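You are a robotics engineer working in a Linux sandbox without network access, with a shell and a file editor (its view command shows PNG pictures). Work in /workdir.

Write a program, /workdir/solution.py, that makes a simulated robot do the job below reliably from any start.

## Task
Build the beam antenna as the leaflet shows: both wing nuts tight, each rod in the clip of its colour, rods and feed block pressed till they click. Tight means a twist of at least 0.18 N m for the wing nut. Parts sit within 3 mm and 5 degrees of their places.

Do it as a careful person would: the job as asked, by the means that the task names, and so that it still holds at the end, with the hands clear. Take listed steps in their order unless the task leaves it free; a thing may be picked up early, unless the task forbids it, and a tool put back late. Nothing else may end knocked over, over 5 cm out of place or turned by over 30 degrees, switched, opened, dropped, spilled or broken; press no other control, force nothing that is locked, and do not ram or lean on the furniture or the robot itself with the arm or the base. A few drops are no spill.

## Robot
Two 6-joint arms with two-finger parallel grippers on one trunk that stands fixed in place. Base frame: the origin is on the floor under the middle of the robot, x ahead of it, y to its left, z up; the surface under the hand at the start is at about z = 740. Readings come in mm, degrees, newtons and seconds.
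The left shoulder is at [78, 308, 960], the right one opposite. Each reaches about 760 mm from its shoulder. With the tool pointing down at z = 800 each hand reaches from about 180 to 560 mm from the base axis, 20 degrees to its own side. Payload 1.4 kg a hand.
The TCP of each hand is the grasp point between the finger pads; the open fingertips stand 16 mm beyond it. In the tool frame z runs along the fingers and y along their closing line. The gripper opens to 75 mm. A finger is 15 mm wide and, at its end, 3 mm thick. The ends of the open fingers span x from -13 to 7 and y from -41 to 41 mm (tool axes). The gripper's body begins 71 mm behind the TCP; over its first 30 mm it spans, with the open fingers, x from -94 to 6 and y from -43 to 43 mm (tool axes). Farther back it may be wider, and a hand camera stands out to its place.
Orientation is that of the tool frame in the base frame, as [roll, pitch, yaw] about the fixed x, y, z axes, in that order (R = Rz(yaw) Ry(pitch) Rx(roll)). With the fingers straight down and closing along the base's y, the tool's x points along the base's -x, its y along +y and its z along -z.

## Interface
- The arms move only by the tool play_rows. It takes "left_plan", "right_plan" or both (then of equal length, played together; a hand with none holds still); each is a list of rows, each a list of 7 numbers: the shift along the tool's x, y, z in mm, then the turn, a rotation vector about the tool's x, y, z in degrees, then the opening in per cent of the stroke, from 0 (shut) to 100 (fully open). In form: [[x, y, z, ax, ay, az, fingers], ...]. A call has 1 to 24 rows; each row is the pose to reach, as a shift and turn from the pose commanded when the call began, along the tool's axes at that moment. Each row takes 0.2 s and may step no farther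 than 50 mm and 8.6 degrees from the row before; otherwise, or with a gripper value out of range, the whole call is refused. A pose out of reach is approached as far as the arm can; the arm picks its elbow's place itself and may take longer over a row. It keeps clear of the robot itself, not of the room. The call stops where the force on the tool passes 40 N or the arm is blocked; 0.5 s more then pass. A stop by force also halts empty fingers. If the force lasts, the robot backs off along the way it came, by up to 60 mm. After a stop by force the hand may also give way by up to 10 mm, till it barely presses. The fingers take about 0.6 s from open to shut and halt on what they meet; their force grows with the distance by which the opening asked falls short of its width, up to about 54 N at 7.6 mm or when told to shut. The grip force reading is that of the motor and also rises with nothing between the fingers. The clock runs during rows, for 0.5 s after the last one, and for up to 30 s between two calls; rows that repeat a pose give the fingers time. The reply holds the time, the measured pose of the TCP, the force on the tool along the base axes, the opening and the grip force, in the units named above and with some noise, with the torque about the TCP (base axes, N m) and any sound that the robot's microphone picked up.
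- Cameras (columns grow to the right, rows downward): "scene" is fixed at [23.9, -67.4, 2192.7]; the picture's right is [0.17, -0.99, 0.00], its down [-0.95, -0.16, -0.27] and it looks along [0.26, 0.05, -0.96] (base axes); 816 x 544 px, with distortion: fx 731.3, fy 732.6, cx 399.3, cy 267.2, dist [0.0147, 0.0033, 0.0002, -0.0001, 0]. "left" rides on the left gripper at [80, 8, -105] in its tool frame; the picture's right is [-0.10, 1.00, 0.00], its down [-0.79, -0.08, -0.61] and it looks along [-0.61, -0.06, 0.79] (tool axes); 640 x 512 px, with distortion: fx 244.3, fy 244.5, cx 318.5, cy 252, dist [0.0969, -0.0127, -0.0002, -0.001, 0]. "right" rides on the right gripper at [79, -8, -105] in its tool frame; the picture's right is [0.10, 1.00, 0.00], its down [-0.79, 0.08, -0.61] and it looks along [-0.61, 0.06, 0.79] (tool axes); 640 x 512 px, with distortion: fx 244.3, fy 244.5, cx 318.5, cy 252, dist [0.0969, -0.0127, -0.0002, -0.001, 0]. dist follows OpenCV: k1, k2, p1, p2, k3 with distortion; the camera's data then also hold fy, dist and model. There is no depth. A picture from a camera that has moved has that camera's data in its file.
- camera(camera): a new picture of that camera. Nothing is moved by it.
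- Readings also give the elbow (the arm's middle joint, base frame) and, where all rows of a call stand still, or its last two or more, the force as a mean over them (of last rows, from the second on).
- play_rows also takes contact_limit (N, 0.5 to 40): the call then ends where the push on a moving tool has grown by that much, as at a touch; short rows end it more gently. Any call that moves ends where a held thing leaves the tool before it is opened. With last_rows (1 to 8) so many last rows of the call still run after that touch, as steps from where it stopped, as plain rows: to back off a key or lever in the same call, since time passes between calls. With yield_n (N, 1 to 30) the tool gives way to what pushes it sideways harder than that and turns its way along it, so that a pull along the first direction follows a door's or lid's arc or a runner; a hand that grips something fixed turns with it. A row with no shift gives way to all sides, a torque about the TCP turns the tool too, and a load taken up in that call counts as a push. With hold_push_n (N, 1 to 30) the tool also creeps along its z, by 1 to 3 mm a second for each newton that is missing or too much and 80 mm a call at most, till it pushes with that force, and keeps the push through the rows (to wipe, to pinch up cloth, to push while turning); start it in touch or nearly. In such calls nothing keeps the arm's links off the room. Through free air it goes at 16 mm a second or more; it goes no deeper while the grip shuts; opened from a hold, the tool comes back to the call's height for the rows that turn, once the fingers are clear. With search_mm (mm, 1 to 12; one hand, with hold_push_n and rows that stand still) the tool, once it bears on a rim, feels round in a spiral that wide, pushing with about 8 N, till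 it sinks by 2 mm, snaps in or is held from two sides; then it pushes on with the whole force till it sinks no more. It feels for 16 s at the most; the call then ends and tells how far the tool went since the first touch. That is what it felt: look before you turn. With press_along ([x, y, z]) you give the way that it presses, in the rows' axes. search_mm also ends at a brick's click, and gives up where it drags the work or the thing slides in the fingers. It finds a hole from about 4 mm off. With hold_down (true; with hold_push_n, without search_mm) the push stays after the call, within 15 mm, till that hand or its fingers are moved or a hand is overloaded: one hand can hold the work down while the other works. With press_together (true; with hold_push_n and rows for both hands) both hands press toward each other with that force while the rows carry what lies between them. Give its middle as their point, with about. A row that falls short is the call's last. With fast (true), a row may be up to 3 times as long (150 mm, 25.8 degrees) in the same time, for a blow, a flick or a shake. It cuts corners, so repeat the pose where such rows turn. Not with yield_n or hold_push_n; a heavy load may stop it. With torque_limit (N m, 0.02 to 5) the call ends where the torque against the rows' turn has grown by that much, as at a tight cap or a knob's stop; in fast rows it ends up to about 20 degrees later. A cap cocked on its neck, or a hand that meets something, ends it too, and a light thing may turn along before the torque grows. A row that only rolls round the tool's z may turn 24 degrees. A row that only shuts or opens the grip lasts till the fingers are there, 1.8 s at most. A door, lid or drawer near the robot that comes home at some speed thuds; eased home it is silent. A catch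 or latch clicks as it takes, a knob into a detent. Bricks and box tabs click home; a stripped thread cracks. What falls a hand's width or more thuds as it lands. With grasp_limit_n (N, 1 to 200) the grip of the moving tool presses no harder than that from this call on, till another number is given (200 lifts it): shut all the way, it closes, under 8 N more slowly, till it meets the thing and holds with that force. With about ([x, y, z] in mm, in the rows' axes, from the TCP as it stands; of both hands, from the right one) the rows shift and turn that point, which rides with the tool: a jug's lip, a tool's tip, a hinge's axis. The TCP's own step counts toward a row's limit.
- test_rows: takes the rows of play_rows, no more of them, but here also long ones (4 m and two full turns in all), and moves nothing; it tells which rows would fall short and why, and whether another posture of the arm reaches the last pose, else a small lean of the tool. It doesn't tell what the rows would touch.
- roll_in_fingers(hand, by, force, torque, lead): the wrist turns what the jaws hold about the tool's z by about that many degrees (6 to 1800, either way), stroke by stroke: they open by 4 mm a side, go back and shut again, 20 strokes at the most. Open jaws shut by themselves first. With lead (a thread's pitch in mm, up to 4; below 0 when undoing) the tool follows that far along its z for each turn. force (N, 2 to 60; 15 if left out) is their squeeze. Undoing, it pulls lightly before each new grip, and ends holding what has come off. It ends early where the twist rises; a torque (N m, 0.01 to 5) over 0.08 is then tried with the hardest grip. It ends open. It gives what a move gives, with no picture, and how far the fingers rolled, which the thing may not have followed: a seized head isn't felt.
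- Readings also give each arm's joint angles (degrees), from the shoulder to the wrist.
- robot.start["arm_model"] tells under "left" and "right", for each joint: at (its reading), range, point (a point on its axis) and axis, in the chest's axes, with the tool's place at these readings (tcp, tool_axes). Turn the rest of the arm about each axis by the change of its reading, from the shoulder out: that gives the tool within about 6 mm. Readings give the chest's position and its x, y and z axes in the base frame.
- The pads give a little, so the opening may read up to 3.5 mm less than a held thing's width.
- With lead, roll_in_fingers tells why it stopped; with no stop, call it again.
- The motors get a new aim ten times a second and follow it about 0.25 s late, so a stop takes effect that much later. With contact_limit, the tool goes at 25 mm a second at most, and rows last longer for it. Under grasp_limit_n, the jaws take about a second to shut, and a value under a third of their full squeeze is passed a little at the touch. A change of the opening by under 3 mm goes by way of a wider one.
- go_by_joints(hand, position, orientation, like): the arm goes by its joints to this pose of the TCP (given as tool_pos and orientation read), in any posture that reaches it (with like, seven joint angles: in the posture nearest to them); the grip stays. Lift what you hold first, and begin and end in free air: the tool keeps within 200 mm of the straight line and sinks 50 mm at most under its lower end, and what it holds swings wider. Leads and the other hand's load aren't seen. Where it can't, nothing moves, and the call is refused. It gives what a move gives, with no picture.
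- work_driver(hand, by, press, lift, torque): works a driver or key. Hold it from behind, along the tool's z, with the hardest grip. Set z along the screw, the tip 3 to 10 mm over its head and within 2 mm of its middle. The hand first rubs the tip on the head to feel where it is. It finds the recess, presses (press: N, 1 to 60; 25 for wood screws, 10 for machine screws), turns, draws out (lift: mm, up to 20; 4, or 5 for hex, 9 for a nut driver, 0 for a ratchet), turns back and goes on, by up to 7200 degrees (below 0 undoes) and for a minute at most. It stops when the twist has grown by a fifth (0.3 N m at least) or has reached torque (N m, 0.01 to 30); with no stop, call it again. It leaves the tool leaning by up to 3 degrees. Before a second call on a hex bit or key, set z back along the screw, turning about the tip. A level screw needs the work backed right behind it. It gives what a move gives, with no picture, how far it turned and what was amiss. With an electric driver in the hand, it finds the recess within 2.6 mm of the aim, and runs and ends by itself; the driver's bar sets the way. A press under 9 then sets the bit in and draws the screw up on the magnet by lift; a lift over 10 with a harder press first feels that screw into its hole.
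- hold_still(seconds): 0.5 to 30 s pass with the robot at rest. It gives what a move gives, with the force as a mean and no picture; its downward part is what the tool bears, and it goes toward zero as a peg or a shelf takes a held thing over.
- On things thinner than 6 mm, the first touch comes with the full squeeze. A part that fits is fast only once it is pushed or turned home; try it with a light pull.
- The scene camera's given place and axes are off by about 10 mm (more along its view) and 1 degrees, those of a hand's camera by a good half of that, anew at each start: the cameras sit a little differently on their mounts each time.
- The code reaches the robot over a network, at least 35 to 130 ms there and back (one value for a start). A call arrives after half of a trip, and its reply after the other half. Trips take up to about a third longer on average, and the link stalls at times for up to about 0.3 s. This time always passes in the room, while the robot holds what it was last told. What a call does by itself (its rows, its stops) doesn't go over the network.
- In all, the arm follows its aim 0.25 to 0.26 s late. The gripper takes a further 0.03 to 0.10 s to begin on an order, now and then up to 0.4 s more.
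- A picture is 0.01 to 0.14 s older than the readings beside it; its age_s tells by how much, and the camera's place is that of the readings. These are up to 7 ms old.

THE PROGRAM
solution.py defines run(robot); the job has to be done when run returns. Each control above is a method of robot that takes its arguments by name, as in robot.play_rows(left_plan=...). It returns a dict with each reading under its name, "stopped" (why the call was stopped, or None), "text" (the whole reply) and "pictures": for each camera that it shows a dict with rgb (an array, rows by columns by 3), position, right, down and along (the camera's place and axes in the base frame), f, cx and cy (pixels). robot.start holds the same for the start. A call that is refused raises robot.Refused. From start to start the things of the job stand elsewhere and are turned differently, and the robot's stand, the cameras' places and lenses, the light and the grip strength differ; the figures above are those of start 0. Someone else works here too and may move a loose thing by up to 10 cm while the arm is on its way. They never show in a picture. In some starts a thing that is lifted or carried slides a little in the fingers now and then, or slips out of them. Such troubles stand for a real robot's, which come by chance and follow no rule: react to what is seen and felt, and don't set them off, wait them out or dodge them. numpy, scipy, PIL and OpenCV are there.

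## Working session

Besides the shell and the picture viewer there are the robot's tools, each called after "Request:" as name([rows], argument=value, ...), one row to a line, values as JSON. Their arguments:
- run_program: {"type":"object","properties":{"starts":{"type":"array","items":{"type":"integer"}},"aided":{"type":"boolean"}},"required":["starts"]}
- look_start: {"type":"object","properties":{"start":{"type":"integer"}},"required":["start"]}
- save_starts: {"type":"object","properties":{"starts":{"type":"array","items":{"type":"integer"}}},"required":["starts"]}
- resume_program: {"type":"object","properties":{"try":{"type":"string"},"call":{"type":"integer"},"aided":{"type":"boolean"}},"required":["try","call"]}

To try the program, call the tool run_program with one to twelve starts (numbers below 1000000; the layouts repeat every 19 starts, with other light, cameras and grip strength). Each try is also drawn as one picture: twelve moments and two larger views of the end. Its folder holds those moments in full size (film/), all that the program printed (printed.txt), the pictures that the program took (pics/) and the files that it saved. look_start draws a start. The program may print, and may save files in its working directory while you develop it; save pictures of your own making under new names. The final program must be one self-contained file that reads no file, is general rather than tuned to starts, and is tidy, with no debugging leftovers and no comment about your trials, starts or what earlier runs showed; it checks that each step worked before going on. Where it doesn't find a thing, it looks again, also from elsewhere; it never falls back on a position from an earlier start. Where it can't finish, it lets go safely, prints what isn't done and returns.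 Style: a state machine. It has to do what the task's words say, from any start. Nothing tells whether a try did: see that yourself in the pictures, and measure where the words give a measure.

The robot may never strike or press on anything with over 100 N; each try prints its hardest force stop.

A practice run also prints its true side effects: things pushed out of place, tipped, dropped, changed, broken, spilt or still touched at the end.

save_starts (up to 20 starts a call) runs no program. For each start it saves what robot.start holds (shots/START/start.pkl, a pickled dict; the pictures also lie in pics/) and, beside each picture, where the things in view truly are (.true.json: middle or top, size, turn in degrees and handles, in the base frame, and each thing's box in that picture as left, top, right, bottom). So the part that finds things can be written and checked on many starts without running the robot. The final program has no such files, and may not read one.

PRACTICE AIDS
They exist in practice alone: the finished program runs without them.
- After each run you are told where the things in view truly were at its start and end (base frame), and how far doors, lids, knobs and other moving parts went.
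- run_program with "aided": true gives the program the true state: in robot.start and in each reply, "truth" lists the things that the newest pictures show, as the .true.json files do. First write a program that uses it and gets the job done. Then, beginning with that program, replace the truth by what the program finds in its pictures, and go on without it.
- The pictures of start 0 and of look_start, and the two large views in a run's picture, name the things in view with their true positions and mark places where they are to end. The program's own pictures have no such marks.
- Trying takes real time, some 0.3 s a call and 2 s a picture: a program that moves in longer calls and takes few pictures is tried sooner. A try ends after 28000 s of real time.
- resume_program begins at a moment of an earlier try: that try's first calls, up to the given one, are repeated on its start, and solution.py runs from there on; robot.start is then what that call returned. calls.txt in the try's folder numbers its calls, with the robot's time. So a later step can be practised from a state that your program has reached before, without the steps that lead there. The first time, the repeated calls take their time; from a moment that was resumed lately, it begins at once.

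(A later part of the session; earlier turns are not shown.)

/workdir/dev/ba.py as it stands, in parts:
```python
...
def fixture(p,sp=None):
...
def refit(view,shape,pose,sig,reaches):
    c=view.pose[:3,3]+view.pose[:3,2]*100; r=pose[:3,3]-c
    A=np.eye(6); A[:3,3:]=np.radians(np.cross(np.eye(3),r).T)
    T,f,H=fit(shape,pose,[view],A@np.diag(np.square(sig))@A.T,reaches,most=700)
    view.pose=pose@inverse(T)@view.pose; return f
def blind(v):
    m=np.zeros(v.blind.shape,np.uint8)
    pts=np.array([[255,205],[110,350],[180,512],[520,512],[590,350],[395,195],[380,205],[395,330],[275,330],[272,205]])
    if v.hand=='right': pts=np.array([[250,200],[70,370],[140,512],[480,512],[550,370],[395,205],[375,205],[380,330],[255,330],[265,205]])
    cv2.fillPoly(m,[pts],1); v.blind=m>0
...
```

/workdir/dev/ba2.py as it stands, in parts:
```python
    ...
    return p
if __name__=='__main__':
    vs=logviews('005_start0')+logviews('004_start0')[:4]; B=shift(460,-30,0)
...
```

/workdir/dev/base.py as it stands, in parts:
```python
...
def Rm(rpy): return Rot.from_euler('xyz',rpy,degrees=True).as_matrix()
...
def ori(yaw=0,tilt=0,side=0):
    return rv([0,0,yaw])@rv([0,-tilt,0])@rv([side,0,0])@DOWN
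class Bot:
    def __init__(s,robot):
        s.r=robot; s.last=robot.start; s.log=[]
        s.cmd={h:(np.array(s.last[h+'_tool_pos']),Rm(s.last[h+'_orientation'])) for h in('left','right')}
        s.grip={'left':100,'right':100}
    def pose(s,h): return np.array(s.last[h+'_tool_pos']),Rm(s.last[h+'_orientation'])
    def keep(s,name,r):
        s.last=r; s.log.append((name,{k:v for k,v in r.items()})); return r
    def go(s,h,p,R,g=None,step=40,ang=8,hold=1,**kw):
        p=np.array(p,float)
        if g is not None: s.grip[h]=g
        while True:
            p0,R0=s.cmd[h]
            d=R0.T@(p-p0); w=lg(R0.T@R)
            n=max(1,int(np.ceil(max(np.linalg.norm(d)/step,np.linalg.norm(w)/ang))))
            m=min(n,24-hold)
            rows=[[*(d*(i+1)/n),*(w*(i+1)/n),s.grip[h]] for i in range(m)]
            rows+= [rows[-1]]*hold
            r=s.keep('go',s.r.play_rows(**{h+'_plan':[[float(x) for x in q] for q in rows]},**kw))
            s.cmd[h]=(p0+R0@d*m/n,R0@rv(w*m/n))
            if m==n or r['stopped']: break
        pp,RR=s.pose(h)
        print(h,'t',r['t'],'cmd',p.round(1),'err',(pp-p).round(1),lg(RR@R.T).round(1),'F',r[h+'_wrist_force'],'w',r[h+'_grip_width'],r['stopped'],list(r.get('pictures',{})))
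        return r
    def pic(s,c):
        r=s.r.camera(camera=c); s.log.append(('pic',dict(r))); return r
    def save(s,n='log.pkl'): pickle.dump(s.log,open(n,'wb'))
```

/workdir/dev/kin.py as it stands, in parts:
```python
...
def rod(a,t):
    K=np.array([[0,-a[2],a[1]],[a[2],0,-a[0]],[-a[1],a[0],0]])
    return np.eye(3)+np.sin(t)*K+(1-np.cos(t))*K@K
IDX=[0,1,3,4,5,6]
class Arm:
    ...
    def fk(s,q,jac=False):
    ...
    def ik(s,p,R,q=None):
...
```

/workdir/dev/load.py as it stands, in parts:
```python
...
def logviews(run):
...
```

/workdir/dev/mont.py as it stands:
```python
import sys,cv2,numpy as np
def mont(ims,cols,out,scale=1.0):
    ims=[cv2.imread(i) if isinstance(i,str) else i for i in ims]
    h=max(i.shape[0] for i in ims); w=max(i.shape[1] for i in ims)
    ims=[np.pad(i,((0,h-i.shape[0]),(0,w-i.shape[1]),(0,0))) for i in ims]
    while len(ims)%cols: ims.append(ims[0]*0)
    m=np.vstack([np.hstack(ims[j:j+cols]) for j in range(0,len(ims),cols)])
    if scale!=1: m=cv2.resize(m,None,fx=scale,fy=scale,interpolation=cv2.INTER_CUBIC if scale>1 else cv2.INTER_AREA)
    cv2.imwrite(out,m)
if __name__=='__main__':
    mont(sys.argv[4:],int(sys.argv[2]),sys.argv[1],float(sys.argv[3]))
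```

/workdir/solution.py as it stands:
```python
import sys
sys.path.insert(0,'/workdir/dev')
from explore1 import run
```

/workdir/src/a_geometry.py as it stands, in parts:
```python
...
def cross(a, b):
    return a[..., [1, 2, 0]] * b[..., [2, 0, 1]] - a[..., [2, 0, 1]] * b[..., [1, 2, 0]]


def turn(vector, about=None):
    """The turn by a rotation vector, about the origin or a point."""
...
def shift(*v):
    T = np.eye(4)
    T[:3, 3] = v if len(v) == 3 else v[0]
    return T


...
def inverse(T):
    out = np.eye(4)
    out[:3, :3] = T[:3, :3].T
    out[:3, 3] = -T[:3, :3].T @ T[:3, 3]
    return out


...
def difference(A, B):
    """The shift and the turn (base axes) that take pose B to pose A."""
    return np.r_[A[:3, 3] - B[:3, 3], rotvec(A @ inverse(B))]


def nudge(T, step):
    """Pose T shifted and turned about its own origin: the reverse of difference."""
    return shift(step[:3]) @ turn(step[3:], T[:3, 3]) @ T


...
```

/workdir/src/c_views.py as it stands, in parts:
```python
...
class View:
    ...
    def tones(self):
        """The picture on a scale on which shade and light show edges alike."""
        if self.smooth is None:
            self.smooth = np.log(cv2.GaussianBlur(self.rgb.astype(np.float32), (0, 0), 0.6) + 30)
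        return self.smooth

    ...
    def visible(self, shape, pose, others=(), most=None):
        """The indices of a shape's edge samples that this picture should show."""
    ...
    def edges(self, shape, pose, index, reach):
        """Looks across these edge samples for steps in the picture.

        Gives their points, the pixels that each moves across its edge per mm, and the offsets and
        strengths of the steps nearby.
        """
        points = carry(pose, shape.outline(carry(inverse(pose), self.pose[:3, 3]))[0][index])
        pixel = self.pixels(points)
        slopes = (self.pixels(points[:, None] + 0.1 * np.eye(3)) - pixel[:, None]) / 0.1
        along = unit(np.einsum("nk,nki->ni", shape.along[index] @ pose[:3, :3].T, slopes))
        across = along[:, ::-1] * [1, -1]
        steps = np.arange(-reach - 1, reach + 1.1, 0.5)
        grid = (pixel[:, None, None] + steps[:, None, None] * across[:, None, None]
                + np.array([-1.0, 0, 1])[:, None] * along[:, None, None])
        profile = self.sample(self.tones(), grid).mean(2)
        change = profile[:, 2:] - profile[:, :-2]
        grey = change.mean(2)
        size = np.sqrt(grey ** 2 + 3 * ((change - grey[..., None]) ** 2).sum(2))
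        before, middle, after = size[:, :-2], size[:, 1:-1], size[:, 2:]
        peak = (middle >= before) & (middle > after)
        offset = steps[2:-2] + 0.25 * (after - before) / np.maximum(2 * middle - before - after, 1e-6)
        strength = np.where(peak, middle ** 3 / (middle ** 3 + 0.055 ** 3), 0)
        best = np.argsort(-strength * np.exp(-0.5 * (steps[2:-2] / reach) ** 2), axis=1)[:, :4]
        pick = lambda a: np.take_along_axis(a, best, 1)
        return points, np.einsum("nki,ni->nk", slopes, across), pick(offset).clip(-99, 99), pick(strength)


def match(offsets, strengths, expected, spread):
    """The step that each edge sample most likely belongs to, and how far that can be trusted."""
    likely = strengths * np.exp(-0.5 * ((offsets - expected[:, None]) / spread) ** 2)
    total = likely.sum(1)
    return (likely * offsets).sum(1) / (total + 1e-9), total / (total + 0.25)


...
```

View /workdir/v/a.png

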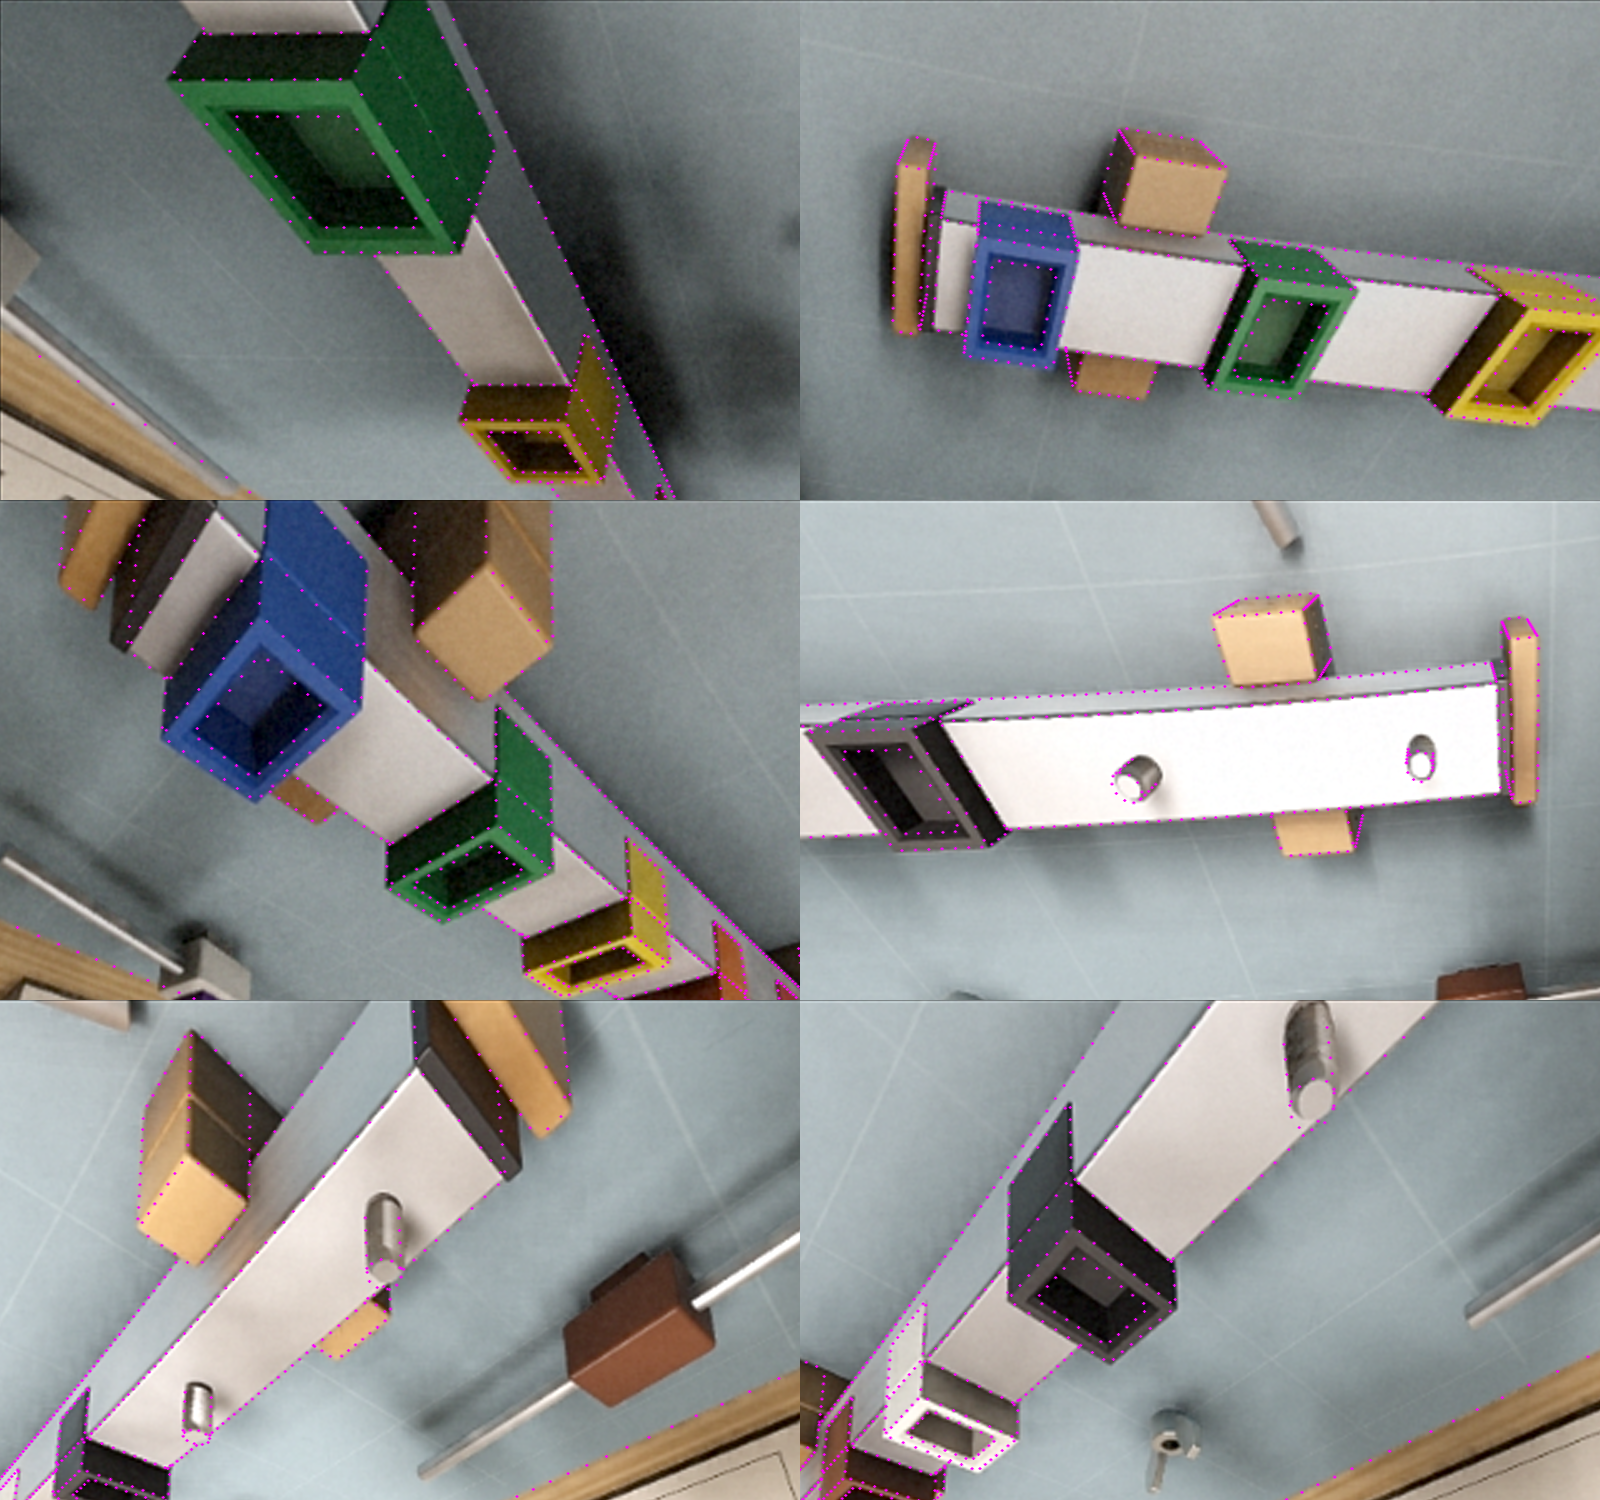

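```bash
cd /workdir
sed -i "s/        print(h,'t',r\['t'\]/        s.log[-1][1]['cmd']={k:v for k,v in s.cmd.items()}\n        if s.loud: print(h,'t',r['t']/; s/s.grip={'left':100,'right':100}/s.grip={'left':100,'right':100}; s.loud=False/" dev/base.py
cat > dev/explore2.py <<'E'
from kin import *
def run(robot):
    b=Bot(robot); arms={h:Arm(robot.start,h) for h in('left','right')}
    B=[t['centre'] for t in robot.start['truth'] if t['name']=='antenna boom'][0]
    rng=np.random.default_rng(1)
    def absolute(h,p):
        r=b.keep('joints',robot.go_by_joints(hand=h,position=p,orientation=[180,0,180])); b.cmd[h]=(np.array(p,float),ori())
    absolute('right',[280,-420,980]); absolute('left',[280,420,980])
    h='left'; sg=1
    for h,sg in(('left',1),('right',-1)):
        n=0
        while n<(26 if h=='left' else 10):
            yaw=rng.uniform(-75,60)*sg; tilt=rng.uniform(-5,40); side=rng.uniform(-20,20)
            p=np.array([B[0]+rng.uniform(-90,50),B[1]+sg*rng.uniform(-20,330),rng.uniform(855,930)])
            R=ori(yaw,tilt,side); q,e=arms[h].ik(p,R)
            if e>1 or q[2]<20 or abs(q[5])>105 or abs(q[3])>83 or sg*p[1]<-60: continue
            b.go(h,p,R,hold=2); b.pic(h); n+=1
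        if h=='left':
            # small steps
            p=np.array([B[0]-20,B[1]+100,860.]); R=ori(0,20); b.go(h,p,R,hold=2); b.pic(h)
            for ax in(2,1):
                for d in(3,3,3,3,-3,-3,-3,-3,-3,-3,-3,3,3):
                    p[ax]+=d; b.go(h,p,R,hold=1)
                b.pic(h)
            b.keep('still',robot.hold_still(seconds=3)); b.log[-1][1]['cmd']=dict(b.cmd)
            for g in(100,70,40,27,10,0): b.go(h,p,R,g=g,hold=4); b.pic(h)
            p=np.array([B[0],B[1]+100,860.]); b.go(h,p,R,hold=2)
            # press on the board
            p=np.array([B[0]-85,B[1]+60,850.]); R=ori(0,10); b.go(h,p,R,hold=2)
            for z in(790,775,765,755,745,730,715,700,715,730,745,765):
                p[2]=z; r=b.go(h,p,R,hold=2,step=10)
                if z in(775,755,700): b.pic(h)
                if r['stopped']: break
            p[2]=900; b.go(h,p,R,g=100)
            b.go(h,[280,420,980],ori())
    b.save()
E
sed -i s/explore1/explore2/ solution.py
```

```text
(no output)
```

Request:
run_program(starts=[5,2,15], aided=true)

```text
start 5: the program ran to its end; ended at 168 s after 136 calls; force stops 0; side effects: none; picture: runs/006_start5/film.png
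truly, at the start (base frame, mm): mast bracket middle [305.0, 102.0, 758.0], turned 139.0 degrees; black antenna rod middle [580.0, 237.0, 764.0], turned -180.0 degrees; white antenna rod middle [356.0, -390.0, 768.0], turned -174.0 degrees; brown antenna rod middle [516.0, 320.0, 764.0], turned -4.0 degrees; red antenna rod middle [453.0, -386.0, 764.0], turned -8.0 degrees; orange antenna rod middle [347.0, 267.0, 764.0], turned -71.0 degrees; yellow antenna rod middle [613.0, -256.0, 762.0], turned 114.0 degrees; green antenna rod middle [470.0, 358.0, 768.0], turned 0.0 degrees; blue antenna rod middle [273.0, -219.0, 764.0], turned 174.0 degrees; purple feed block middle [244.0, -347.0, 755.0], turned 133.0 degrees; wing nut middle [524.0, -124.0, 762.0], turned 13.0 degrees; wing nut middle [403.0, 96.0, 762.0], turned 151.0 degrees; antenna boom middle [460.0, 20.0, 782.0], turned -90.0 degrees; beam antenna work board middle [435.0, 20.0, 759.0], turned -90.0 degrees
truly, at the end (base frame, mm): mast bracket middle [305.0, 102.0, 758.0], turned 139.0 degrees; black antenna rod middle [580.0, 237.0, 764.0], turned -180.0 degrees; white antenna rod middle [356.0, -390.0, 768.0], turned -174.0 degrees; brown antenna rod middle [516.0, 320.0, 764.0], turned -4.0 degrees; red antenna rod middle [453.0, -386.0, 764.0], turned -8.0 degrees; orange antenna rod middle [347.0, 267.0, 764.0], turned -71.0 degrees; yellow antenna rod middle [613.0, -256.0, 762.0], turned 114.0 degrees; green antenna rod middle [470.0, 358.0, 768.0], turned 0.0 degrees; blue antenna rod middle [273.0, -219.0, 764.0], turned 174.0 degrees; purple feed block middle [244.0, -347.0, 755.0], turned 133.0 degrees; wing nut middle [524.0, -124.0, 762.0], turned 13.0 degrees; wing nut middle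 [403.0, 96.0, 762.0], turned 151.0 degrees; antenna boom middle [460.0, 20.0, 782.0], turned -90.0 degrees; beam antenna work board middle [435.0, 20.0, 759.0], turned -90.0 degrees; teal t-shirt middle [379.0, 635.0, 778.0], its own corners (two of the hem, then the upper outer ends) [[388.0, 757.0, 746.0], [369.0, 609.0, 745.0], [436.0, 629.0, 745.0], [403.0, 673.0, 750.0]], the middle of its top edge [405.0, 678.0, 770.0], 18% lying open; laundry basket middle [375.0, 640.0, 780.0], turned -90.0 degrees

start 2: the program ran to its end; ended at 158 s after 136 calls; force stops 0; side effects: none; picture: runs/006_start2/film.png
truly, at the start (base frame, mm): mast bracket middle [430.0, -113.0, 758.0], turned -107.0 degrees; black antenna rod middle [450.0, 158.0, 768.0], turned 0.0 degrees; white antenna rod middle [329.0, -516.0, 768.0], turned 14.0 degrees; brown antenna rod middle [545.0, 150.0, 764.0], turned -6.0 degrees; red antenna rod middle [449.0, -585.0, 764.0], turned 164.0 degrees; orange antenna rod middle [697.0, 145.0, 750.0], turned 133.0 degrees; yellow antenna rod middle [637.0, -187.0, 764.0], turned 179.0 degrees; green antenna rod middle [330.0, 185.0, 764.0], turned 153.0 degrees; blue antenna rod middle [393.0, -375.0, 764.0], turned -88.0 degrees; purple feed block middle [558.0, -491.0, 762.0], turned 133.0 degrees; wing nut middle [559.0, -173.0, 762.0], turned -52.0 degrees; wing nut middle [514.0, -461.0, 762.0], turned 36.0 degrees; antenna boom middle [510.0, -180.0, 782.0], turned -90.0 degrees; beam antenna work board middle [485.0, -180.0, 759.0], turned -90.0 degrees
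truly, at the end (base frame, mm): mast bracket middle [426.0, -123.0, 758.0], turned -95.0 degrees; black antenna rod middle [450.0, 158.0, 768.0], turned 0.0 degrees; white antenna rod middle [329.0, -516.0, 768.0], turned 14.0 degrees; brown antenna rod middle [545.0, 150.0, 764.0], turned -6.0 degrees; red antenna rod middle [449.0, -585.0, 764.0], turned 164.0 degrees; orange antenna rod middle [697.0, 145.0, 750.0], turned 133.0 degrees; yellow antenna rod middle [637.0, -187.0, 764.0], turned 179.0 degrees; green antenna rod middle [330.0, 185.0, 764.0], turned 153.0 degrees; blue antenna rod middle [393.0, -375.0, 764.0], turned -88.0 degrees; purple feed block middle [558.0, -491.0, 762.0], turned -49.0 degrees; wing nut middle [559.0, -173.0, 762.0], turned -52.0 degrees; wing nut middle [514.0, -461.0, 762.0], turned 36.0 degrees; antenna boom middle [510.0, -180.0, 782.0], turned -90.0 degrees; beam antenna work board middle [485.0, -180.0, 759.0], turned -90.0 degrees; teal t-shirt middle [429.0, 435.0, 778.0], its own corners (two of the hem, then the upper outer ends) [[438.0, 557.0, 746.0], [419.0, 409.0, 745.0], [486.0, 429.0, 745.0], [453.0, 473.0, 750.0]], the middle of its top edge [455.0, 478.0, 770.0], 18% lying open; laundry basket middle [425.0, 440.0, 780.0], turned -90.0 degrees

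start 15: the program ran to its end; ended at 164 s after 136 calls; force stops 0; side effects: none; picture: runs/006_start15/film.png
truly, at the start (base frame, mm): mast bracket middle [304.0, -179.0, 753.0], turned -90.0 degrees; black antenna rod middle [408.0, 255.0, 764.0], turned -96.0 degrees; white antenna rod middle [429.0, -424.0, 768.0], turned 65.0 degrees; brown antenna rod middle [646.0, 270.0, 764.0], turned -19.0 degrees; red antenna rod middle [568.0, -196.0, 764.0], turned -18.0 degrees; orange antenna rod middle [549.0, 229.0, 764.0], turned -179.0 degrees; yellow antenna rod middle [578.0, -407.0, 763.0], turned 153.0 degrees; green antenna rod middle [398.0, 144.0, 762.0], turned 103.0 degrees; blue antenna rod middle [448.0, -270.0, 764.0], turned 166.0 degrees; purple feed block middle [461.0, -162.0, 767.0], turned -150.0 degrees; wing nut middle [578.0, 27.0, 762.0], turned 8.0 degrees; wing nut middle [292.0, 165.0, 746.0], turned -70.0 degrees; teal t-shirt middle [429.0, 585.0, 778.0], its own corners (two of the hem, then the upper outer ends) [[438.0, 707.0, 746.0], [419.0, 559.0, 745.0], [486.0, 579.0, 745.0], [453.0, 623.0, 750.0]], the middle of its top edge [455.0, 628.0, 770.0], 18% lying open; laundry basket middle [425.0, 590.0, 780.0], turned -90.0 degrees; antenna boom middle [510.0, -30.0, 782.0], turned -90.0 degrees; beam antenna work board middle [485.0, -30.0, 759.0], turned -90.0 degrees
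truly, at the end (base frame, mm): mast bracket middle [304.0, -179.0, 753.0], turned -90.0 degrees; black antenna rod middle [408.0, 255.0, 764.0], turned -96.0 degrees; white antenna rod middle [429.0, -424.0, 768.0], turned 65.0 degrees; brown antenna rod middle [646.0, 270.0, 764.0], turned -19.0 degrees; red antenna rod middle [568.0, -196.0, 764.0], turned -18.0 degrees; orange antenna rod middle [549.0, 229.0, 764.0], turned -179.0 degrees; yellow antenna rod middle [578.0, -407.0, 763.0], turned 153.0 degrees; green antenna rod middle [398.0, 144.0, 762.0], turned 91.0 degrees; blue antenna rod middle [448.0, -270.0, 764.0], turned 166.0 degrees; purple feed block middle [461.0, -162.0, 767.0], turned -150.0 degrees; wing nut middle [292.0, 165.0, 746.0], turned -70.0 degrees; teal t-shirt middle [429.0, 585.0, 778.0], its own corners (two of the hem, then the upper outer ends) [[438.0, 707.0, 746.0], [419.0, 559.0, 745.0], [486.0, 579.0, 745.0], [453.0, 623.0, 750.0]], the middle of its top edge [455.0, 628.0, 770.0], 18% lying open; laundry basket middle [425.0, 590.0, 780.0], turned -90.0 degrees; antenna boom middle [510.0, -30.0, 782.0], turned -90.0 degrees; beam antenna work board middle [485.0, -30.0, 759.0], turned -90.0 degrees; beam antenna leaflet middle [789.0, -61.0, 873.0], turned -88.0 degrees
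```

```bash
cd /workdir/dev; cat > an1.py <<'E'
from kin import *
np.set_printoptions(precision=2,suppress=True,linewidth=200)
for s in(5,2,15):
    st=pickle.load(open(f'../shots/{s}/start.pkl','rb')); log=pickle.load(open(f'../runs/006_start{s}/log.pkl','rb'))
    a=Arm(st,'left'); rows=[]
    for n,r in log:
        if n in('go','still'):
            q=np.array(r['left_joint angles'])[IDX]; p=np.array(r['left_tool_pos']); R=Rm(r['left_orientation'])
            q,_=a.ik(p,R,q); qc,_=a.ik(*r['cmd']['left'],q); J=a.fk(q,True)[2]
            tau=J.T@np.r_[np.array(r['left_wrist_force'])/1000,r['left_torque']]
            rows.append((q,qc,tau,p,r['cmd']['left'][0],np.array(r['left_wrist_force']),r['t']))
    print('start',s)
    E=np.array([r[1]-r[0] for r in rows[:27]]); D=np.diff([r[0] for r in rows[:27]],axis=0)
    for j in range(6): print(' j',j,'up',E[1:][D[:,j]>3,j].mean().round(2),E[1:][D[:,j]>3,j].std().round(2),'down',E[1:][D[:,j]<-3,j].mean().round(2),E[1:][D[:,j]<-3,j].std().round(2),end=';')
    print()
    if s!=15:
      for i,r in enumerate(rows[26:74]):
        if i<14 or i>35: print(i,r[4],r[3]-r[4],'dq',r[1]-r[0],'tau',r[2],'F',r[5])
E
python3 an1.py
```

```text
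start 5
 j 0 up 0.19 0.06 down -0.26 0.13; j 1 up 0.91 0.15 down -0.6 0.36; j 2 up 0.12 0.44 down -0.81 0.28; j 3 up 0.45 0.17 down -0.16 0.24; j 4 up 0.38 0.29 down -0.44 0.14; j 5 up 0.32 0.16 down -0.4 0.1;
0 [440. 120. 860.] [-0.6  0.4 -4.1] dq [ 0.13 -0.77  0.32 -0.24  0.4   0.4 ] tau [ 0.3  -0.32 -0.68 -0.42 -0.14  0.06] F [ 1.3 -1.4  0.4]
1 [440. 120. 863.] [-0.2  0.1 -5.7] dq [ 0.09 -0.85  0.02  0.3   0.31  0.38] tau [ 0.09 -0.03 -0.39 -0.36 -0.03  0.06] F [ 1.1 -0.8 -0.4]
2 [440. 120. 866.] [-0.4  0.3 -6.3] dq [ 0.12 -0.73 -0.33  0.67  0.36  0.43] tau [ 0.1   0.17  0.32  0.2  -0.04  0.01] F [-0.8  0.1 -0.2]
3 [440. 120. 869.] [-2.3  1.5 -9.2] dq [ 0.17 -0.91 -0.68  0.67  0.41  0.4 ] tau [ 0.06  0.47  0.33  0.04 -0.07  0.02] F [-0.1 -0.1 -1.2]
4 [440. 120. 872.] [-3.   1.6 -9.4] dq [ 0.12 -0.88 -0.75  0.57  0.34  0.34] tau [-0.27  0.32  0.35  0.14  0.11 -0.03] F [-0.2  0.8 -0.7]
5 [440. 120. 869.] [-2.8  1.4 -6.4] dq [ 0.09 -0.66 -0.38  0.07  0.29  0.32] tau [ 0.09  0.24 -0.11 -0.21 -0.04  0.  ] F [ 0.9 -0.6 -0.8]
6 [440. 120. 866.] [-1.2  0.3 -3.3] dq [ 0.07 -0.53  0.11 -0.2   0.34  0.35] tau [ 0.42 -0.07 -0.39 -0.3  -0.15  0.03] F [ 0.8 -1.4 -0.1]
7 [440. 120. 863.] [-0.7  0.5 -1.4] dq [ 0.14 -0.17 -0.02 -0.07  0.39  0.37] tau [ 0.27  0.02 -0.29 -0.26 -0.1   0.01] F [ 0.8 -1.  -0.3]
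8 [440. 120. 860.] [0.  0.1 0.4] dq [ 0.13 -0.01  0.14 -0.16  0.4   0.4 ] tau [-0.19 -0.46 -0.8  -0.47  0.06 -0.02] F [ 1.9 -0.3  0.7]
9 [440. 120. 857.] [ 0.9 -0.6  2.7] dq [ 0.08  0.18  0.34 -0.26  0.32  0.3 ] tau [-0.17 -0.17  0.01  0.11  0.03 -0.03] F [-0.2  0.6  0.6]
10 [440. 120. 854.] [ 1.1 -0.9  4.3] dq [ 0.05  0.43  0.31 -0.26  0.32  0.31] tau [-0.24 -0.34 -0.5  -0.27  0.13 -0.03] F [1.2 0.1 0.6]
11 [440. 120. 851.] [ 1.3 -1.2  5.7] dq [ 0.02  0.65  0.27 -0.24  0.28  0.22] tau [-0.03  0.16  0.3   0.18  0.04 -0.04] F [-0.6  0.4 -0.2]
12 [440. 120. 854.] [ 1.3 -1.1  2.7] dq [ 0.04  0.42 -0.09  0.36  0.29  0.23] tau [-0.18 -0.13  0.03  0.08  0.07 -0.03] F [-0.2  0.6  0.4]
13 [440. 120. 857.] [-0.1 -0.3 -0.4] dq [ 0.05  0.15 -0.35  0.46  0.31  0.28] tau [ 0.02 -0.26 -0.17 -0.03 -0.03  0.05] F [-0.1 -0.1  0.6]
36 [375.  80. 790.] [ 3.5 -0.1  6.3] dq [ 0.06  0.61  0.65 -0.7  -0.43  0.31] tau [ 0.39 -0.32 -0.23 -0.01 -0.13 -0.04] F [-0.3 -0.8  0.9]
37 [375.  80. 775.] [ 4.1 -0.8  5.7] dq [ 0.    0.51  0.7  -0.57 -0.49  0.26] tau [-0.34 -0.23 -0.03  0.09  0.13 -0.03] F [0.2 0.9 0.8]
38 [375.  80. 765.] [ 4.  -0.3  6.1] dq [ 0.08  0.59  0.67 -0.69 -0.42  0.33] tau [ 0.07 -0.29 -0.16  0.   -0.06  0.03] F [-0.1 -0.2  0.8]
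39 [375.  80. 755.] [ 4.1 -0.6 13. ] dq [ 0.02  1.57  0.87 -1.81 -0.49  0.28] tau [-0.2  -2.46 -1.19  0.17  0.06 -0.04] F [-0.1  0.7  7.1]
40 [375.  80. 745.] [ 4.1 -0.6 22.6] dq [ 0.05  2.87  1.26 -3.58 -0.43  0.3 ] tau [-0.28 -3.76 -1.35  0.62  0.06 -0.12] F [-1.5  2.  11.6]
41 [375.  80. 730.] [ 4.  -0.7 37.2] dq [ 0.03  5.03  1.53 -6.   -0.43  0.28] tau [-0.3  -6.73 -2.44  1.08 -0.02 -0.1 ] F [-3.   2.9 20.7]
42 [375.  80. 715.] [ 3.8 -1.1 51.7] dq [-0.03  7.09  1.93 -8.67 -0.37  0.5 ] tau [-0.49 -9.08 -2.58  2.04 -0.01 -0.15] F [-6.   5.4 29.1]
43 [375.  80. 700.] [ 2.4 -0.2 62.8] dq [  0.08   8.52   2.46 -11.59  -0.01   0.91] tau [ -0.46 -10.64  -2.45   2.91  -0.09  -0.28] F [-8.3  7.1 35.2]
44 [375.  80. 715.] [ 4.  -1.1 51.6] dq [ 0.15  6.71  2.58 -9.34  0.11  0.93] tau [-0.15 -9.49 -2.96  1.98 -0.13 -0.23] F [-5.7  4.5 30. ]
45 [375.  80. 730.] [ 4.1 -1.  37.1] dq [ 0.17  4.47  2.5  -7.02  0.11  0.95] tau [-0.34 -7.46 -2.99  1.   -0.   -0.14] F [-2.3  2.7 22.4]
46 [375.  80. 745.] [ 4.2 -1.  22.7] dq [ 0.19  2.43  2.08 -4.41  0.14  0.99] tau [-0.26 -4.49 -1.84  0.56  0.02 -0.1 ] F [-1.2  1.7 13.4]
47 [375.  80. 765.] [ 4.2 -0.7  3.4] dq [ 0.23  0.04  0.89 -0.49  0.12  0.76] tau [-0.62 -1.52 -1.62 -0.64  0.21  0.04] F [ 3.1 -0.3  2.8]
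start 2
 j 0 up 0.33 0.77 down -0.13 0.17; j 1 up 0.29 0.9 down -0.63 0.62; j 2 up 0.17 0.98 down 0.42 1.84; j 3 up -0.14 1.02 down -0.04 0.61; j 4 up 0.75 0.67 down -0.5 0.15; j 5 up 0.84 1.88 down -0.36 0.13;
0 [490. -80. 860.] [-2.3 29.1 -0.2] dq [ 2.46 -1.72  4.7  -2.32  2.71  6.74] tau [-0.1   0.2   0.08 -0.04 -0.02 -0.03] F [ 0.4  0.  -0.4]
1 [490. -80. 863.] [-0.9 28.2 -3.4] dq [ 2.49 -2.8   6.18 -2.46  2.75  6.73] tau [ 0.36 -0.24 -0.25 -0.25 -0.14  0.07] F [ 0.4 -1.2  0.3]
2 [490. -80. 866.] [ 1.4 26.3 -0.4] dq [ 2.47 -1.41  3.94 -0.51  2.67  6.67] tau [-0.06 -0.16 -0.09 -0.02 -0.    0.02] F [0.1 0.  0.3]
3 [490. -80. 869.] [-0.4 28.7 -5.4] dq [ 2.55 -2.5   5.19 -1.55  2.74  6.76] tau [ 0.04 -0.01 -0.02 -0.03 -0.02 -0.02] F [ 0.1 -0.1  0. ]
4 [490. -80. 872.] [-3.2 30.8 -5.7] dq [ 2.53 -2.52  5.34 -2.36  2.7   6.69] tau [ 0.23  0.26  0.11 -0.04 -0.09  0.  ] F [ 0.  -0.5 -0.5]
5 [490. -80. 869.] [-2.6 30.5 -7.3] dq [ 2.54 -1.98  3.79 -1.43  2.68  6.68] tau [ 0.06 -0.07 -0.29 -0.46 -0.03  0.02] F [ 1.5 -1.3 -0.2]
6 [490. -80. 866.] [-2.1 29.7 -4.7] dq [ 2.5  -1.32  2.98 -0.99  2.64  6.69] tau [ 0.11  0.14  0.13  0.11 -0.07 -0.01] F [-0.5  0.2 -0.2]
7 [490. -80. 863.] [ 0.5 28.2  3.3] dq [ 2.57 -0.62  3.2  -0.86  2.71  6.7 ] tau [-0.29 -0.05  0.11  0.25  0.06 -0.08] F [-0.4  1.1  0.3]
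8 [490. -80. 860.] [ 2.1 27.3  6.5] dq [ 2.6  -0.81  4.19 -1.24  2.68  6.71] tau [ 0.08 -0.07  0.11  0.27 -0.01 -0.01] F [-0.9  0.5  0.4]
9 [490. -80. 857.] [ 0.7 28.2  0.5] dq [ 2.58 -1.27  3.81 -1.31  2.69  6.68] tau [ 0.06  0.36  0.11 -0.13 -0.02 -0.  ] F [ 0.5 -0.5 -0.8]
10 [490. -80. 854.] [ 0.7 27.8 -3.5] dq [2.55 0.14 0.   1.06 2.68 6.65] tau [ 0.38 -0.06 -0.15 -0.21 -0.11 -0.01] F [ 0.2 -0.9 -0.1]
11 [490. -80. 851.] [-1.3 29.6 -4. ] dq [2.55 0.11 0.   0.37 2.68 6.71] tau [-0.28  0.82  0.73  0.53  0.07 -0.1 ] F [-1.2  1.7 -1.1]
12 [490. -80. 854.] [ 3.2 26.8  2.4] dq [ 2.62 -0.18  1.86  0.27  2.64  6.68] tau [-0.25 -0.06 -0.24 -0.36  0.05  0.05] F [ 1.4 -0.6 -0.2]
13 [490. -80. 857.] [ 1.8 26.9 -2.4] dq [ 2.54 -0.5   1.52  0.54  2.68  6.72] tau [-0.02 -0.06  0.01  0.05 -0.03  0.01] F [-0.3  0.3  0.1]
36 [ 425. -120.  790.] [-10.1  33.4  10.3] dq [  1.42  21.28 -40.    21.09   0.57   6.37] tau [-0.01 -0.61 -0.27  0.05  0.01 -0.03] F [-0.1  0.2  1.3]
37 [ 425. -120.  775.] [-10.9  32.8   7.4] dq [  1.33  20.83 -40.    21.34   0.61   6.23] tau [ 0.15 -0.41 -0.6  -0.5  -0.05  0.09] F [ 1.2 -1.8  0.1]
38 [ 425. -120.  765.] [-9.8 33.1  7.5] dq [  1.45  20.76 -40.    21.49   0.61   6.24] tau [ 0.19 -0.37 -0.22 -0.03 -0.04  0.  ] F [-0.1 -0.4  0.7]
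39 [ 425. -120.  755.] [-9.2 32.7 15.3] dq [  1.47  21.58 -40.    20.87   0.63   6.28] tau [ 0.21 -1.6  -0.67  0.17 -0.05 -0.03] F [-0.8  0.3  3.5]
40 [ 425. -120.  745.] [-9.3 32.8 24.9] dq [  1.47  22.61 -40.    19.88   0.63   6.28] tau [ 0.32 -2.91 -1.15  0.39 -0.12 -0.02] F [-1.6  0.8  6.5]
41 [ 425. -120.  730.] [-9.3 32.6 39.4] dq [  1.45  24.16 -40.    18.21   0.62   6.25] tau [-0.18 -4.58 -1.27  1.27  0.05 -0.17] F [-3.7  4.5 11.2]
42 [ 425. -120.  715.] [-9.7 32.5 53.7] dq [  1.43  25.7  -40.    16.62   0.7    6.32] tau [-0.36 -6.82 -1.98  1.77  0.07 -0.15] F [-5.1  6.3 16.5]
43 [ 425. -120.  700.] [-9.7 32.3 68.3] dq [  1.43  27.25 -40.    14.48   0.79   6.54] tau [-0.4  -8.82 -2.65  2.24  0.02 -0.24] F [-6.3  7.8 21.2]
44 [ 425. -120.  715.] [-9.7 32.3 54. ] dq [  1.43  25.71 -40.    16.03   0.79   6.54] tau [-0.28 -7.9  -3.11  1.06  0.03 -0.14] F [-3.   4.  17.5]
45 [ 425. -120.  730.] [-9.7 32.1 39.4] dq [  1.42  24.15 -40.    17.91   0.8    6.57] tau [-0.39 -6.21 -2.58  0.65  0.06 -0.06] F [-1.7  2.8 13.5]
46 [ 425. -120.  745.] [-9.3 32.3 24.8] dq [  1.47  22.58 -40.    19.45   0.81   6.61] tau [-0.06 -4.17 -1.91  0.21 -0.01 -0.03] F [-0.8  1.   8.7]
47 [ 425. -120.  765.] [-9.1 32.4  5.7] dq [  1.49  20.54 -40.    21.55   0.8    6.56] tau [ 0.19 -1.98 -0.97  0.02 -0.04 -0.03] F [-0.4  0.   4. ]
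start 15
 j 0 up 0.23 0.09 down -0.29 0.11; j 1 up 0.75 0.27 down -0.75 0.31; j 2 up 0.36 0.4 down -0.58 0.52; j 3 up 0.41 0.33 down -0.19 0.47; j 4 up 0.51 0.09 down -0.39 0.2; j 5 up 0.43 0.13 down -0.41 0.16;
```

```bash
cd /workdir; python3 - <<'E'
import re
s=open('src/c_views.py').read()
s=s.replace('''        """The picture on a scale on which shade and light show edges alike."""
        if self.smooth is None:
            self.smooth = np.log(cv2.GaussianBlur(self.rgb.astype(np.float32), (0, 0), 0.6) + 30)
''','''        if self.smooth is None:
            self.smooth = cv2.GaussianBlur(self.rgb.astype(np.float32), (0, 0), 0.6)
''')
s=s.replace('''        strength = np.where(peak, middle ** 3 / (middle ** 3 + 0.055 ** 3), 0)
''','''        contrast = middle / (profile[:, 2:-2].mean(2) + 30)
        strength = np.where(peak, contrast ** 3 / (contrast ** 3 + 0.055 ** 3), 0)
''')
open('src/c_views.py','w').write(s)
E
cd dev; python3 - <<'E'
import pickle
log=pickle.load(open(f'../runs/006_start2/log.pkl','rb'))
for i,(n,r) in enumerate(log):
    if n=='go':
        ex=[l for l in r['text'].split('\n') if not l.startswith(('left_','right_','t:','chest','left joints','right joints'))]
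        if ex: print(i,r['stopped'],ex,[k for k in r if not k.startswith(('left_','right_','chest','left joints'))])
E
cat > cal1.py <<'E'
from ba2 import *
p=pickle.load(open('p1.pkl','rb')); F=fixture(p)
for s,B in((5,shift(460,20,0)),(2,shift(510,-180,0)),(15,shift(510,-30,0))):
    vs=logviews(f'006_start{s}'); last={'left':np.eye(4),'right':np.eye(4)}; out=[]
    for v in vs:
        blind(v); v.pose=v.given@last[v.hand]; f=refit(v,F,B,[8,8,8,4,4,4],(12,8,5,3,2)); best=(f,v.pose)
        if f<.62:
          for d in itertools.product((-3,0,3),(-3,0,3)):
            v.pose=v.given@turn([*d,0]); f=refit(v,F,B,[8,8,8,4,4,4],(20,12,8,5,3,2))
            if f>best[0]: best=(f,v.pose)
        v.pose=best[1]; out.append(best)
        if best[0]>.62: last[v.hand]=inverse(v.given)@v.pose
    print(s,np.array([o[0] for o in out]))
    pickle.dump(out,open(f'cal_{s}.pkl','wb'))
E
time python3 cal1.py
```

```text
54 None ["left hand out of reach, approached as far as the arm can: row 4 (row 4: the arm can't take that pose from this posture; short by 28.0 mm and 5.0 degrees)"] ['stopped', 'text', 't', 'left hand out of reach, approached as far as the arm can', 'truth', 'pictures', 'cmd']
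80 None ["left hand out of reach, approached as far as the arm can: row 1 (row 1: the arm can't take that pose from this posture; short by 5.0 mm and 0.0 degrees)"] ['stopped', 'text', 't', 'left hand out of reach, approached as far as the arm can', 'truth', 'pictures', 'cmd']
97 None ["left hand out of reach, approached as far as the arm can: row 1 (row 1: the arm can't take that pose from this posture; short by 12.0 mm and 0.0 degrees)"] ['stopped', 'text', 't', 'left hand out of reach, approached as far as the arm can', 'truth', 'pictures', 'cmd']
114 None ["left hand out of reach, approached as far as the arm can: row 4 (row 4: the arm can't take that pose from this posture; short by 11.0 mm and 0.0 degrees)"] ['stopped', 'text', 't', 'left hand out of reach, approached as far as the arm can', 'truth', 'pictures', 'cmd']
5 [0.74 0.79 0.79 0.84 0.82 0.8  0.78 0.76 0.7  0.75 0.76 0.76 0.76 0.79 0.81 0.8  0.75 0.82 0.82 0.76 0.77 0.78 0.79 0.76 0.72 0.74 0.79 0.78 0.78 0.78 0.78 0.78 0.79
 0.77 0.77 0.61 0.67 0.43 0.82 0.83 0.86 0.84 0.68 0.79 0.85 0.8  0.8  0.77]
2 [0.73 0.75 0.72 0.78 0.74 0.77 0.72 0.71 0.79 0.73 0.7  0.74 0.81 0.79 0.91 0.73 0.75 0.83 0.75 0.81 0.66 0.7  0.76 0.78 0.77 0.77 0.17 0.77 0.75 0.77 0.77 0.77 0.77
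 0.77 0.76 0.55 0.59 0.61 0.75 0.83 0.83 0.79 0.82 0.83 0.84 0.84 0.92 0.82]
15 [0.73 0.75 0.71 0.77 0.72 0.71 0.79 0.75 0.76 0.76 0.74 0.75 0.77 0.8  0.73 0.76 0.74 0.74 0.71 0.72 0.7  0.78 0.8  0.68 0.84 0.77 0.76 0.75 0.75 0.75 0.75 0.76 0.75
 0.75 0.75 0.31 0.37 0.32 0.83 0.8  0.81 0.83 0.82 0.79 0.74 0.8  0.83 0.88]
real	0m34.015s
user	0m33.773s
sys	0m0.228s
```

```bash
cd /workdir/dev; cat > cal2.py <<'E'
from ba2 import *
from kin import Arm as KArm, IDX, Rm
from scipy.optimize import least_squares
p=pickle.load(open('p1.pkl','rb')); F=fixture(p)
def getdata():
  D={}
  for s,B in((5,shift(460,20,0)),(2,shift(510,-180,0)),(15,shift(510,-30,0))):
    st=pickle.load(open(f'../shots/{s}/start.pkl','rb'))
    vs=logviews(f'006_start{s}'); out=pickle.load(open(f'cal_{s}.pkl','rb'))
    for v,(f,T) in zip(vs,out):
        if f<.65: continue
        h=v.hand; a=KArm(st,h); v.pose=T; blind(v); r=v.reading
        i=v.visible(F,B,most=700); P,g,off,stg=v.edges(F,B,i,2); t,w=match(off,stg,np.zeros(len(P)),.6)
        J=np.c_[g,np.radians(cross(P-v.pose[:3,3],g))]; H=J.T@(J*w[:,None])
        q=np.array(r[h+'_joint angles'])[IDX]; q,_=a.ik(np.array(r[h+'_tool_pos']),Rm(r[h+'_orientation']),q); qc,_=a.ik(*r['cmd'][h],q)
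        tool=shift(r[h+'_tool_pos']); tool[:3,:3]=Rm(r[h+'_orientation'])
        D.setdefault((s,h),[]).append(dict(q=q,qc=qc,T=T,H=H,M=inverse(tool)@v.given,a=a))
  return D
if not os.path.exists('D.pkl'): pickle.dump(getdata(),open('D.pkl','wb'))
D=pickle.load(open('D.pkl','rb'))
def grav(a,q,masses=(0.8,0.9,0.9)):
    # torque of point masses at elbow, wrist and hand
    t,R,J=a.fk(q,True); A=J[3:].T
    Rr=np.eye(3);pp=np.zeros(3);P=[]
    from kin import rod
    for i in range(6):
        P.append(Rr@a.pt[i]+pp); r=rod(a.ax[i],np.radians(q[i]-a.at[i])); pp=pp+Rr@(a.pt[i]-r@a.pt[i]);Rr=Rr@r
    tau=np.zeros(6)
    for m,c,n in zip(masses,(P[2],P[3],t+R@[-44,0,-120]),(2,3,6)):
        for j in range(n): tau[j]+=A[j]@np.cross(c-P[j],[0,0,-9.81*m])/1000
    return tau
if __name__=='__main__':
  for key,L in D.items():
    if key[1]=='right': continue
    L=L[:30]
    for d in L: d['g']=grav(d['a'],d['q']); d['e']=np.clip((d['qc']-d['q'])/.3,-1,1); d['W']=np.linalg.cholesky(np.linalg.inv(np.linalg.inv(d['H'])*4+np.diag([.1,.1,.1,.03,.03,.03])**2)).T
    for name,use in(('off',[0,1]),('+base',[0,1,2]),('+grav',[0,1,3]),('+lash',[0,1,3,4]),('+gsign',[0,1,3,5]),('+gain',[0,1,3,6]),('all',[0,1,2,3,4,5,6])):
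        def model(x,d):
            th=np.zeros((7,6)); th[use]=x.reshape(-1,6)
            t,R=d['a'].fk(d['q']+th[0]+th[3]*d['g']+th[4]*d['e']+th[5]*np.tanh(d['g']/.1)+th[6]*(d['q']-[0,40,90,40,90,0])/100); T=shift(t);T[:3,:3]=R
            return nudge(np.eye(4),th[2])@T@nudge(d['M'],th[1])
        f=lambda x:np.r_[np.concatenate([d['W']@difference(model(x,d),d['T']) for d in L]),x/3]
        r=least_squares(f,np.zeros(6*len(use)),loss='soft_l1',method='trf',max_nfev=12)
        E=np.array([difference(model(r.x,d)@shift(0,0,130),d['T']@shift(0,0,130)) for d in L])
        print(key,name,round(r.cost),'rms',np.sqrt((E**2).mean(0)))
        if name in('all','+grav'): print(r.x.reshape(-1,6))
E
time python3 cal2.py
```

```text
(5, 'left') off 514 rms [2.04 0.92 1.53 0.18 0.51 0.17]
(5, 'left') +base 285 rms [0.67 1.14 0.5  0.18 0.23 0.16]
(5, 'left') +grav 399 rms [1.73 1.28 1.1  0.35 0.59 0.18]
[[-0.21 -2.16  0.34 -3.15 -1.05  1.13]
 [-2.01 -0.9   1.57 -0.12 -0.34  0.53]
 [ 0.    0.17  0.51 -1.04 -0.31 -0.  ]]
(5, 'left') +lash 454 rms [2.21 1.58 1.37 0.51 0.85 0.17]
(5, 'left') +gsign 562 rms [2.61 1.64 1.39 0.62 1.03 0.23]
(5, 'left') +gain 283 rms [1.01 1.04 0.72 0.18 0.37 0.18]
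(5, 'left') all 447 rms [1.78 1.5  1.4  0.57 0.73 0.19]
[[ 0.14  0.39 -0.   -1.56 -0.68  0.63]
 [-0.48 -0.22  0.54  0.39 -0.53 -0.21]
 [-0.08 -0.11 -0.36 -0.12 -0.38  0.19]
 [ 0.    0.14 -0.22 -0.5  -0.07 -0.  ]
 [-0.2  -0.09 -0.03 -0.08 -0.02  0.03]
 [-0.    0.39 -0.   -0.   -0.28 -0.  ]
 [-0.01 -0.27  0.15 -0.01  0.1   0.05]]
(2, 'left') off 937 rms [3.23 2.27 2.91 0.46 0.88 0.17]
(2, 'left') +base 727 rms [2.12 2.08 2.16 0.32 0.35 0.15]
(2, 'left') +grav 985 rms [5.18 2.66 2.22 0.48 1.64 0.14]
[[ 0.4  -1.98 -0.13 -0.42 -1.23 -0.17]
 [ 1.66  0.5  -1.21  0.42 -0.1  -0.67]
 [-0.    0.12 -0.05  0.94  1.52  0.  ]]
(2, 'left') +lash 964 rms [5.14 2.4  2.25 0.47 1.75 0.11]
(2, 'left') +gsign 686 rms [3.08 1.9  1.93 0.31 0.53 0.2 ]
(2, 'left') +gain 674 rms [2.92 1.63 1.99 0.31 0.87 0.23]
(2, 'left') all 696 rms [2.68 1.64 1.94 0.43 0.53 0.14]
[[ 0.42 -0.04 -0.17 -0.53 -0.88  0.23]
 [ 0.12  0.06 -0.08  0.41 -0.21 -0.34]
 [-0.07 -0.02 -0.06 -0.5  -0.67 -0.1 ]
 [ 0.    0.11 -0.35  0.33  0.09 -0.  ]
 [-0.1   0.01  0.06 -0.01 -0.13 -0.04]
 [-0.   -0.04 -0.17 -0.03  0.5  -0.  ]
 [ 0.2   0.05  0.18 -0.45 -0.14  0.19]]
(15, 'left') off 697 rms [1.34 2.73 1.99 0.21 0.25 0.16]
(15, 'left') +base 400 rms [0.62 1.26 0.84 0.23 0.22 0.17]
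(15, 'left') +grav 1065 rms [4.26 2.54 1.89 0.52 1.95 0.22]
[[-0.78 -0.01 -0.15  0.94 -0.42 -0.12]
 [-0.49 -0.12 -0.1   0.83 -0.79  0.32]
 [ 0.    0.01  0.13  0.53 -0.13  0.  ]]
(15, 'left') +lash 1157 rms [5.04 1.79 1.96 0.47 2.17 0.28]
(15, 'left') +gsign 1036 rms [4.1  2.5  1.85 0.53 1.75 0.2 ]
(15, 'left') +gain 1031 rms [4.39 2.2  1.91 0.55 1.96 0.22]
(15, 'left') all 567 rms [2.44 0.98 1.08 0.25 0.37 0.16]
[[-0.64 -0.39 -0.07  1.32 -0.67 -0.15]
 [-0.26 -0.04 -0.28  0.67 -0.52  0.2 ]
 [ 0.12  0.09  0.27  0.23  0.67  0.09]
 [-0.   -0.07  0.33  0.4   0.    0.  ]
 [-0.22  0.01 -0.05 -0.06 -0.18 -0.17]
 [ 0.   -0.39 -0.07  0.97 -0.05  0.  ]
 [-0.25  0.28 -0.6   0.35 -0.    0.03]]
real	0m26.661s
user	0m26.337s
sys	0m0.276s
```

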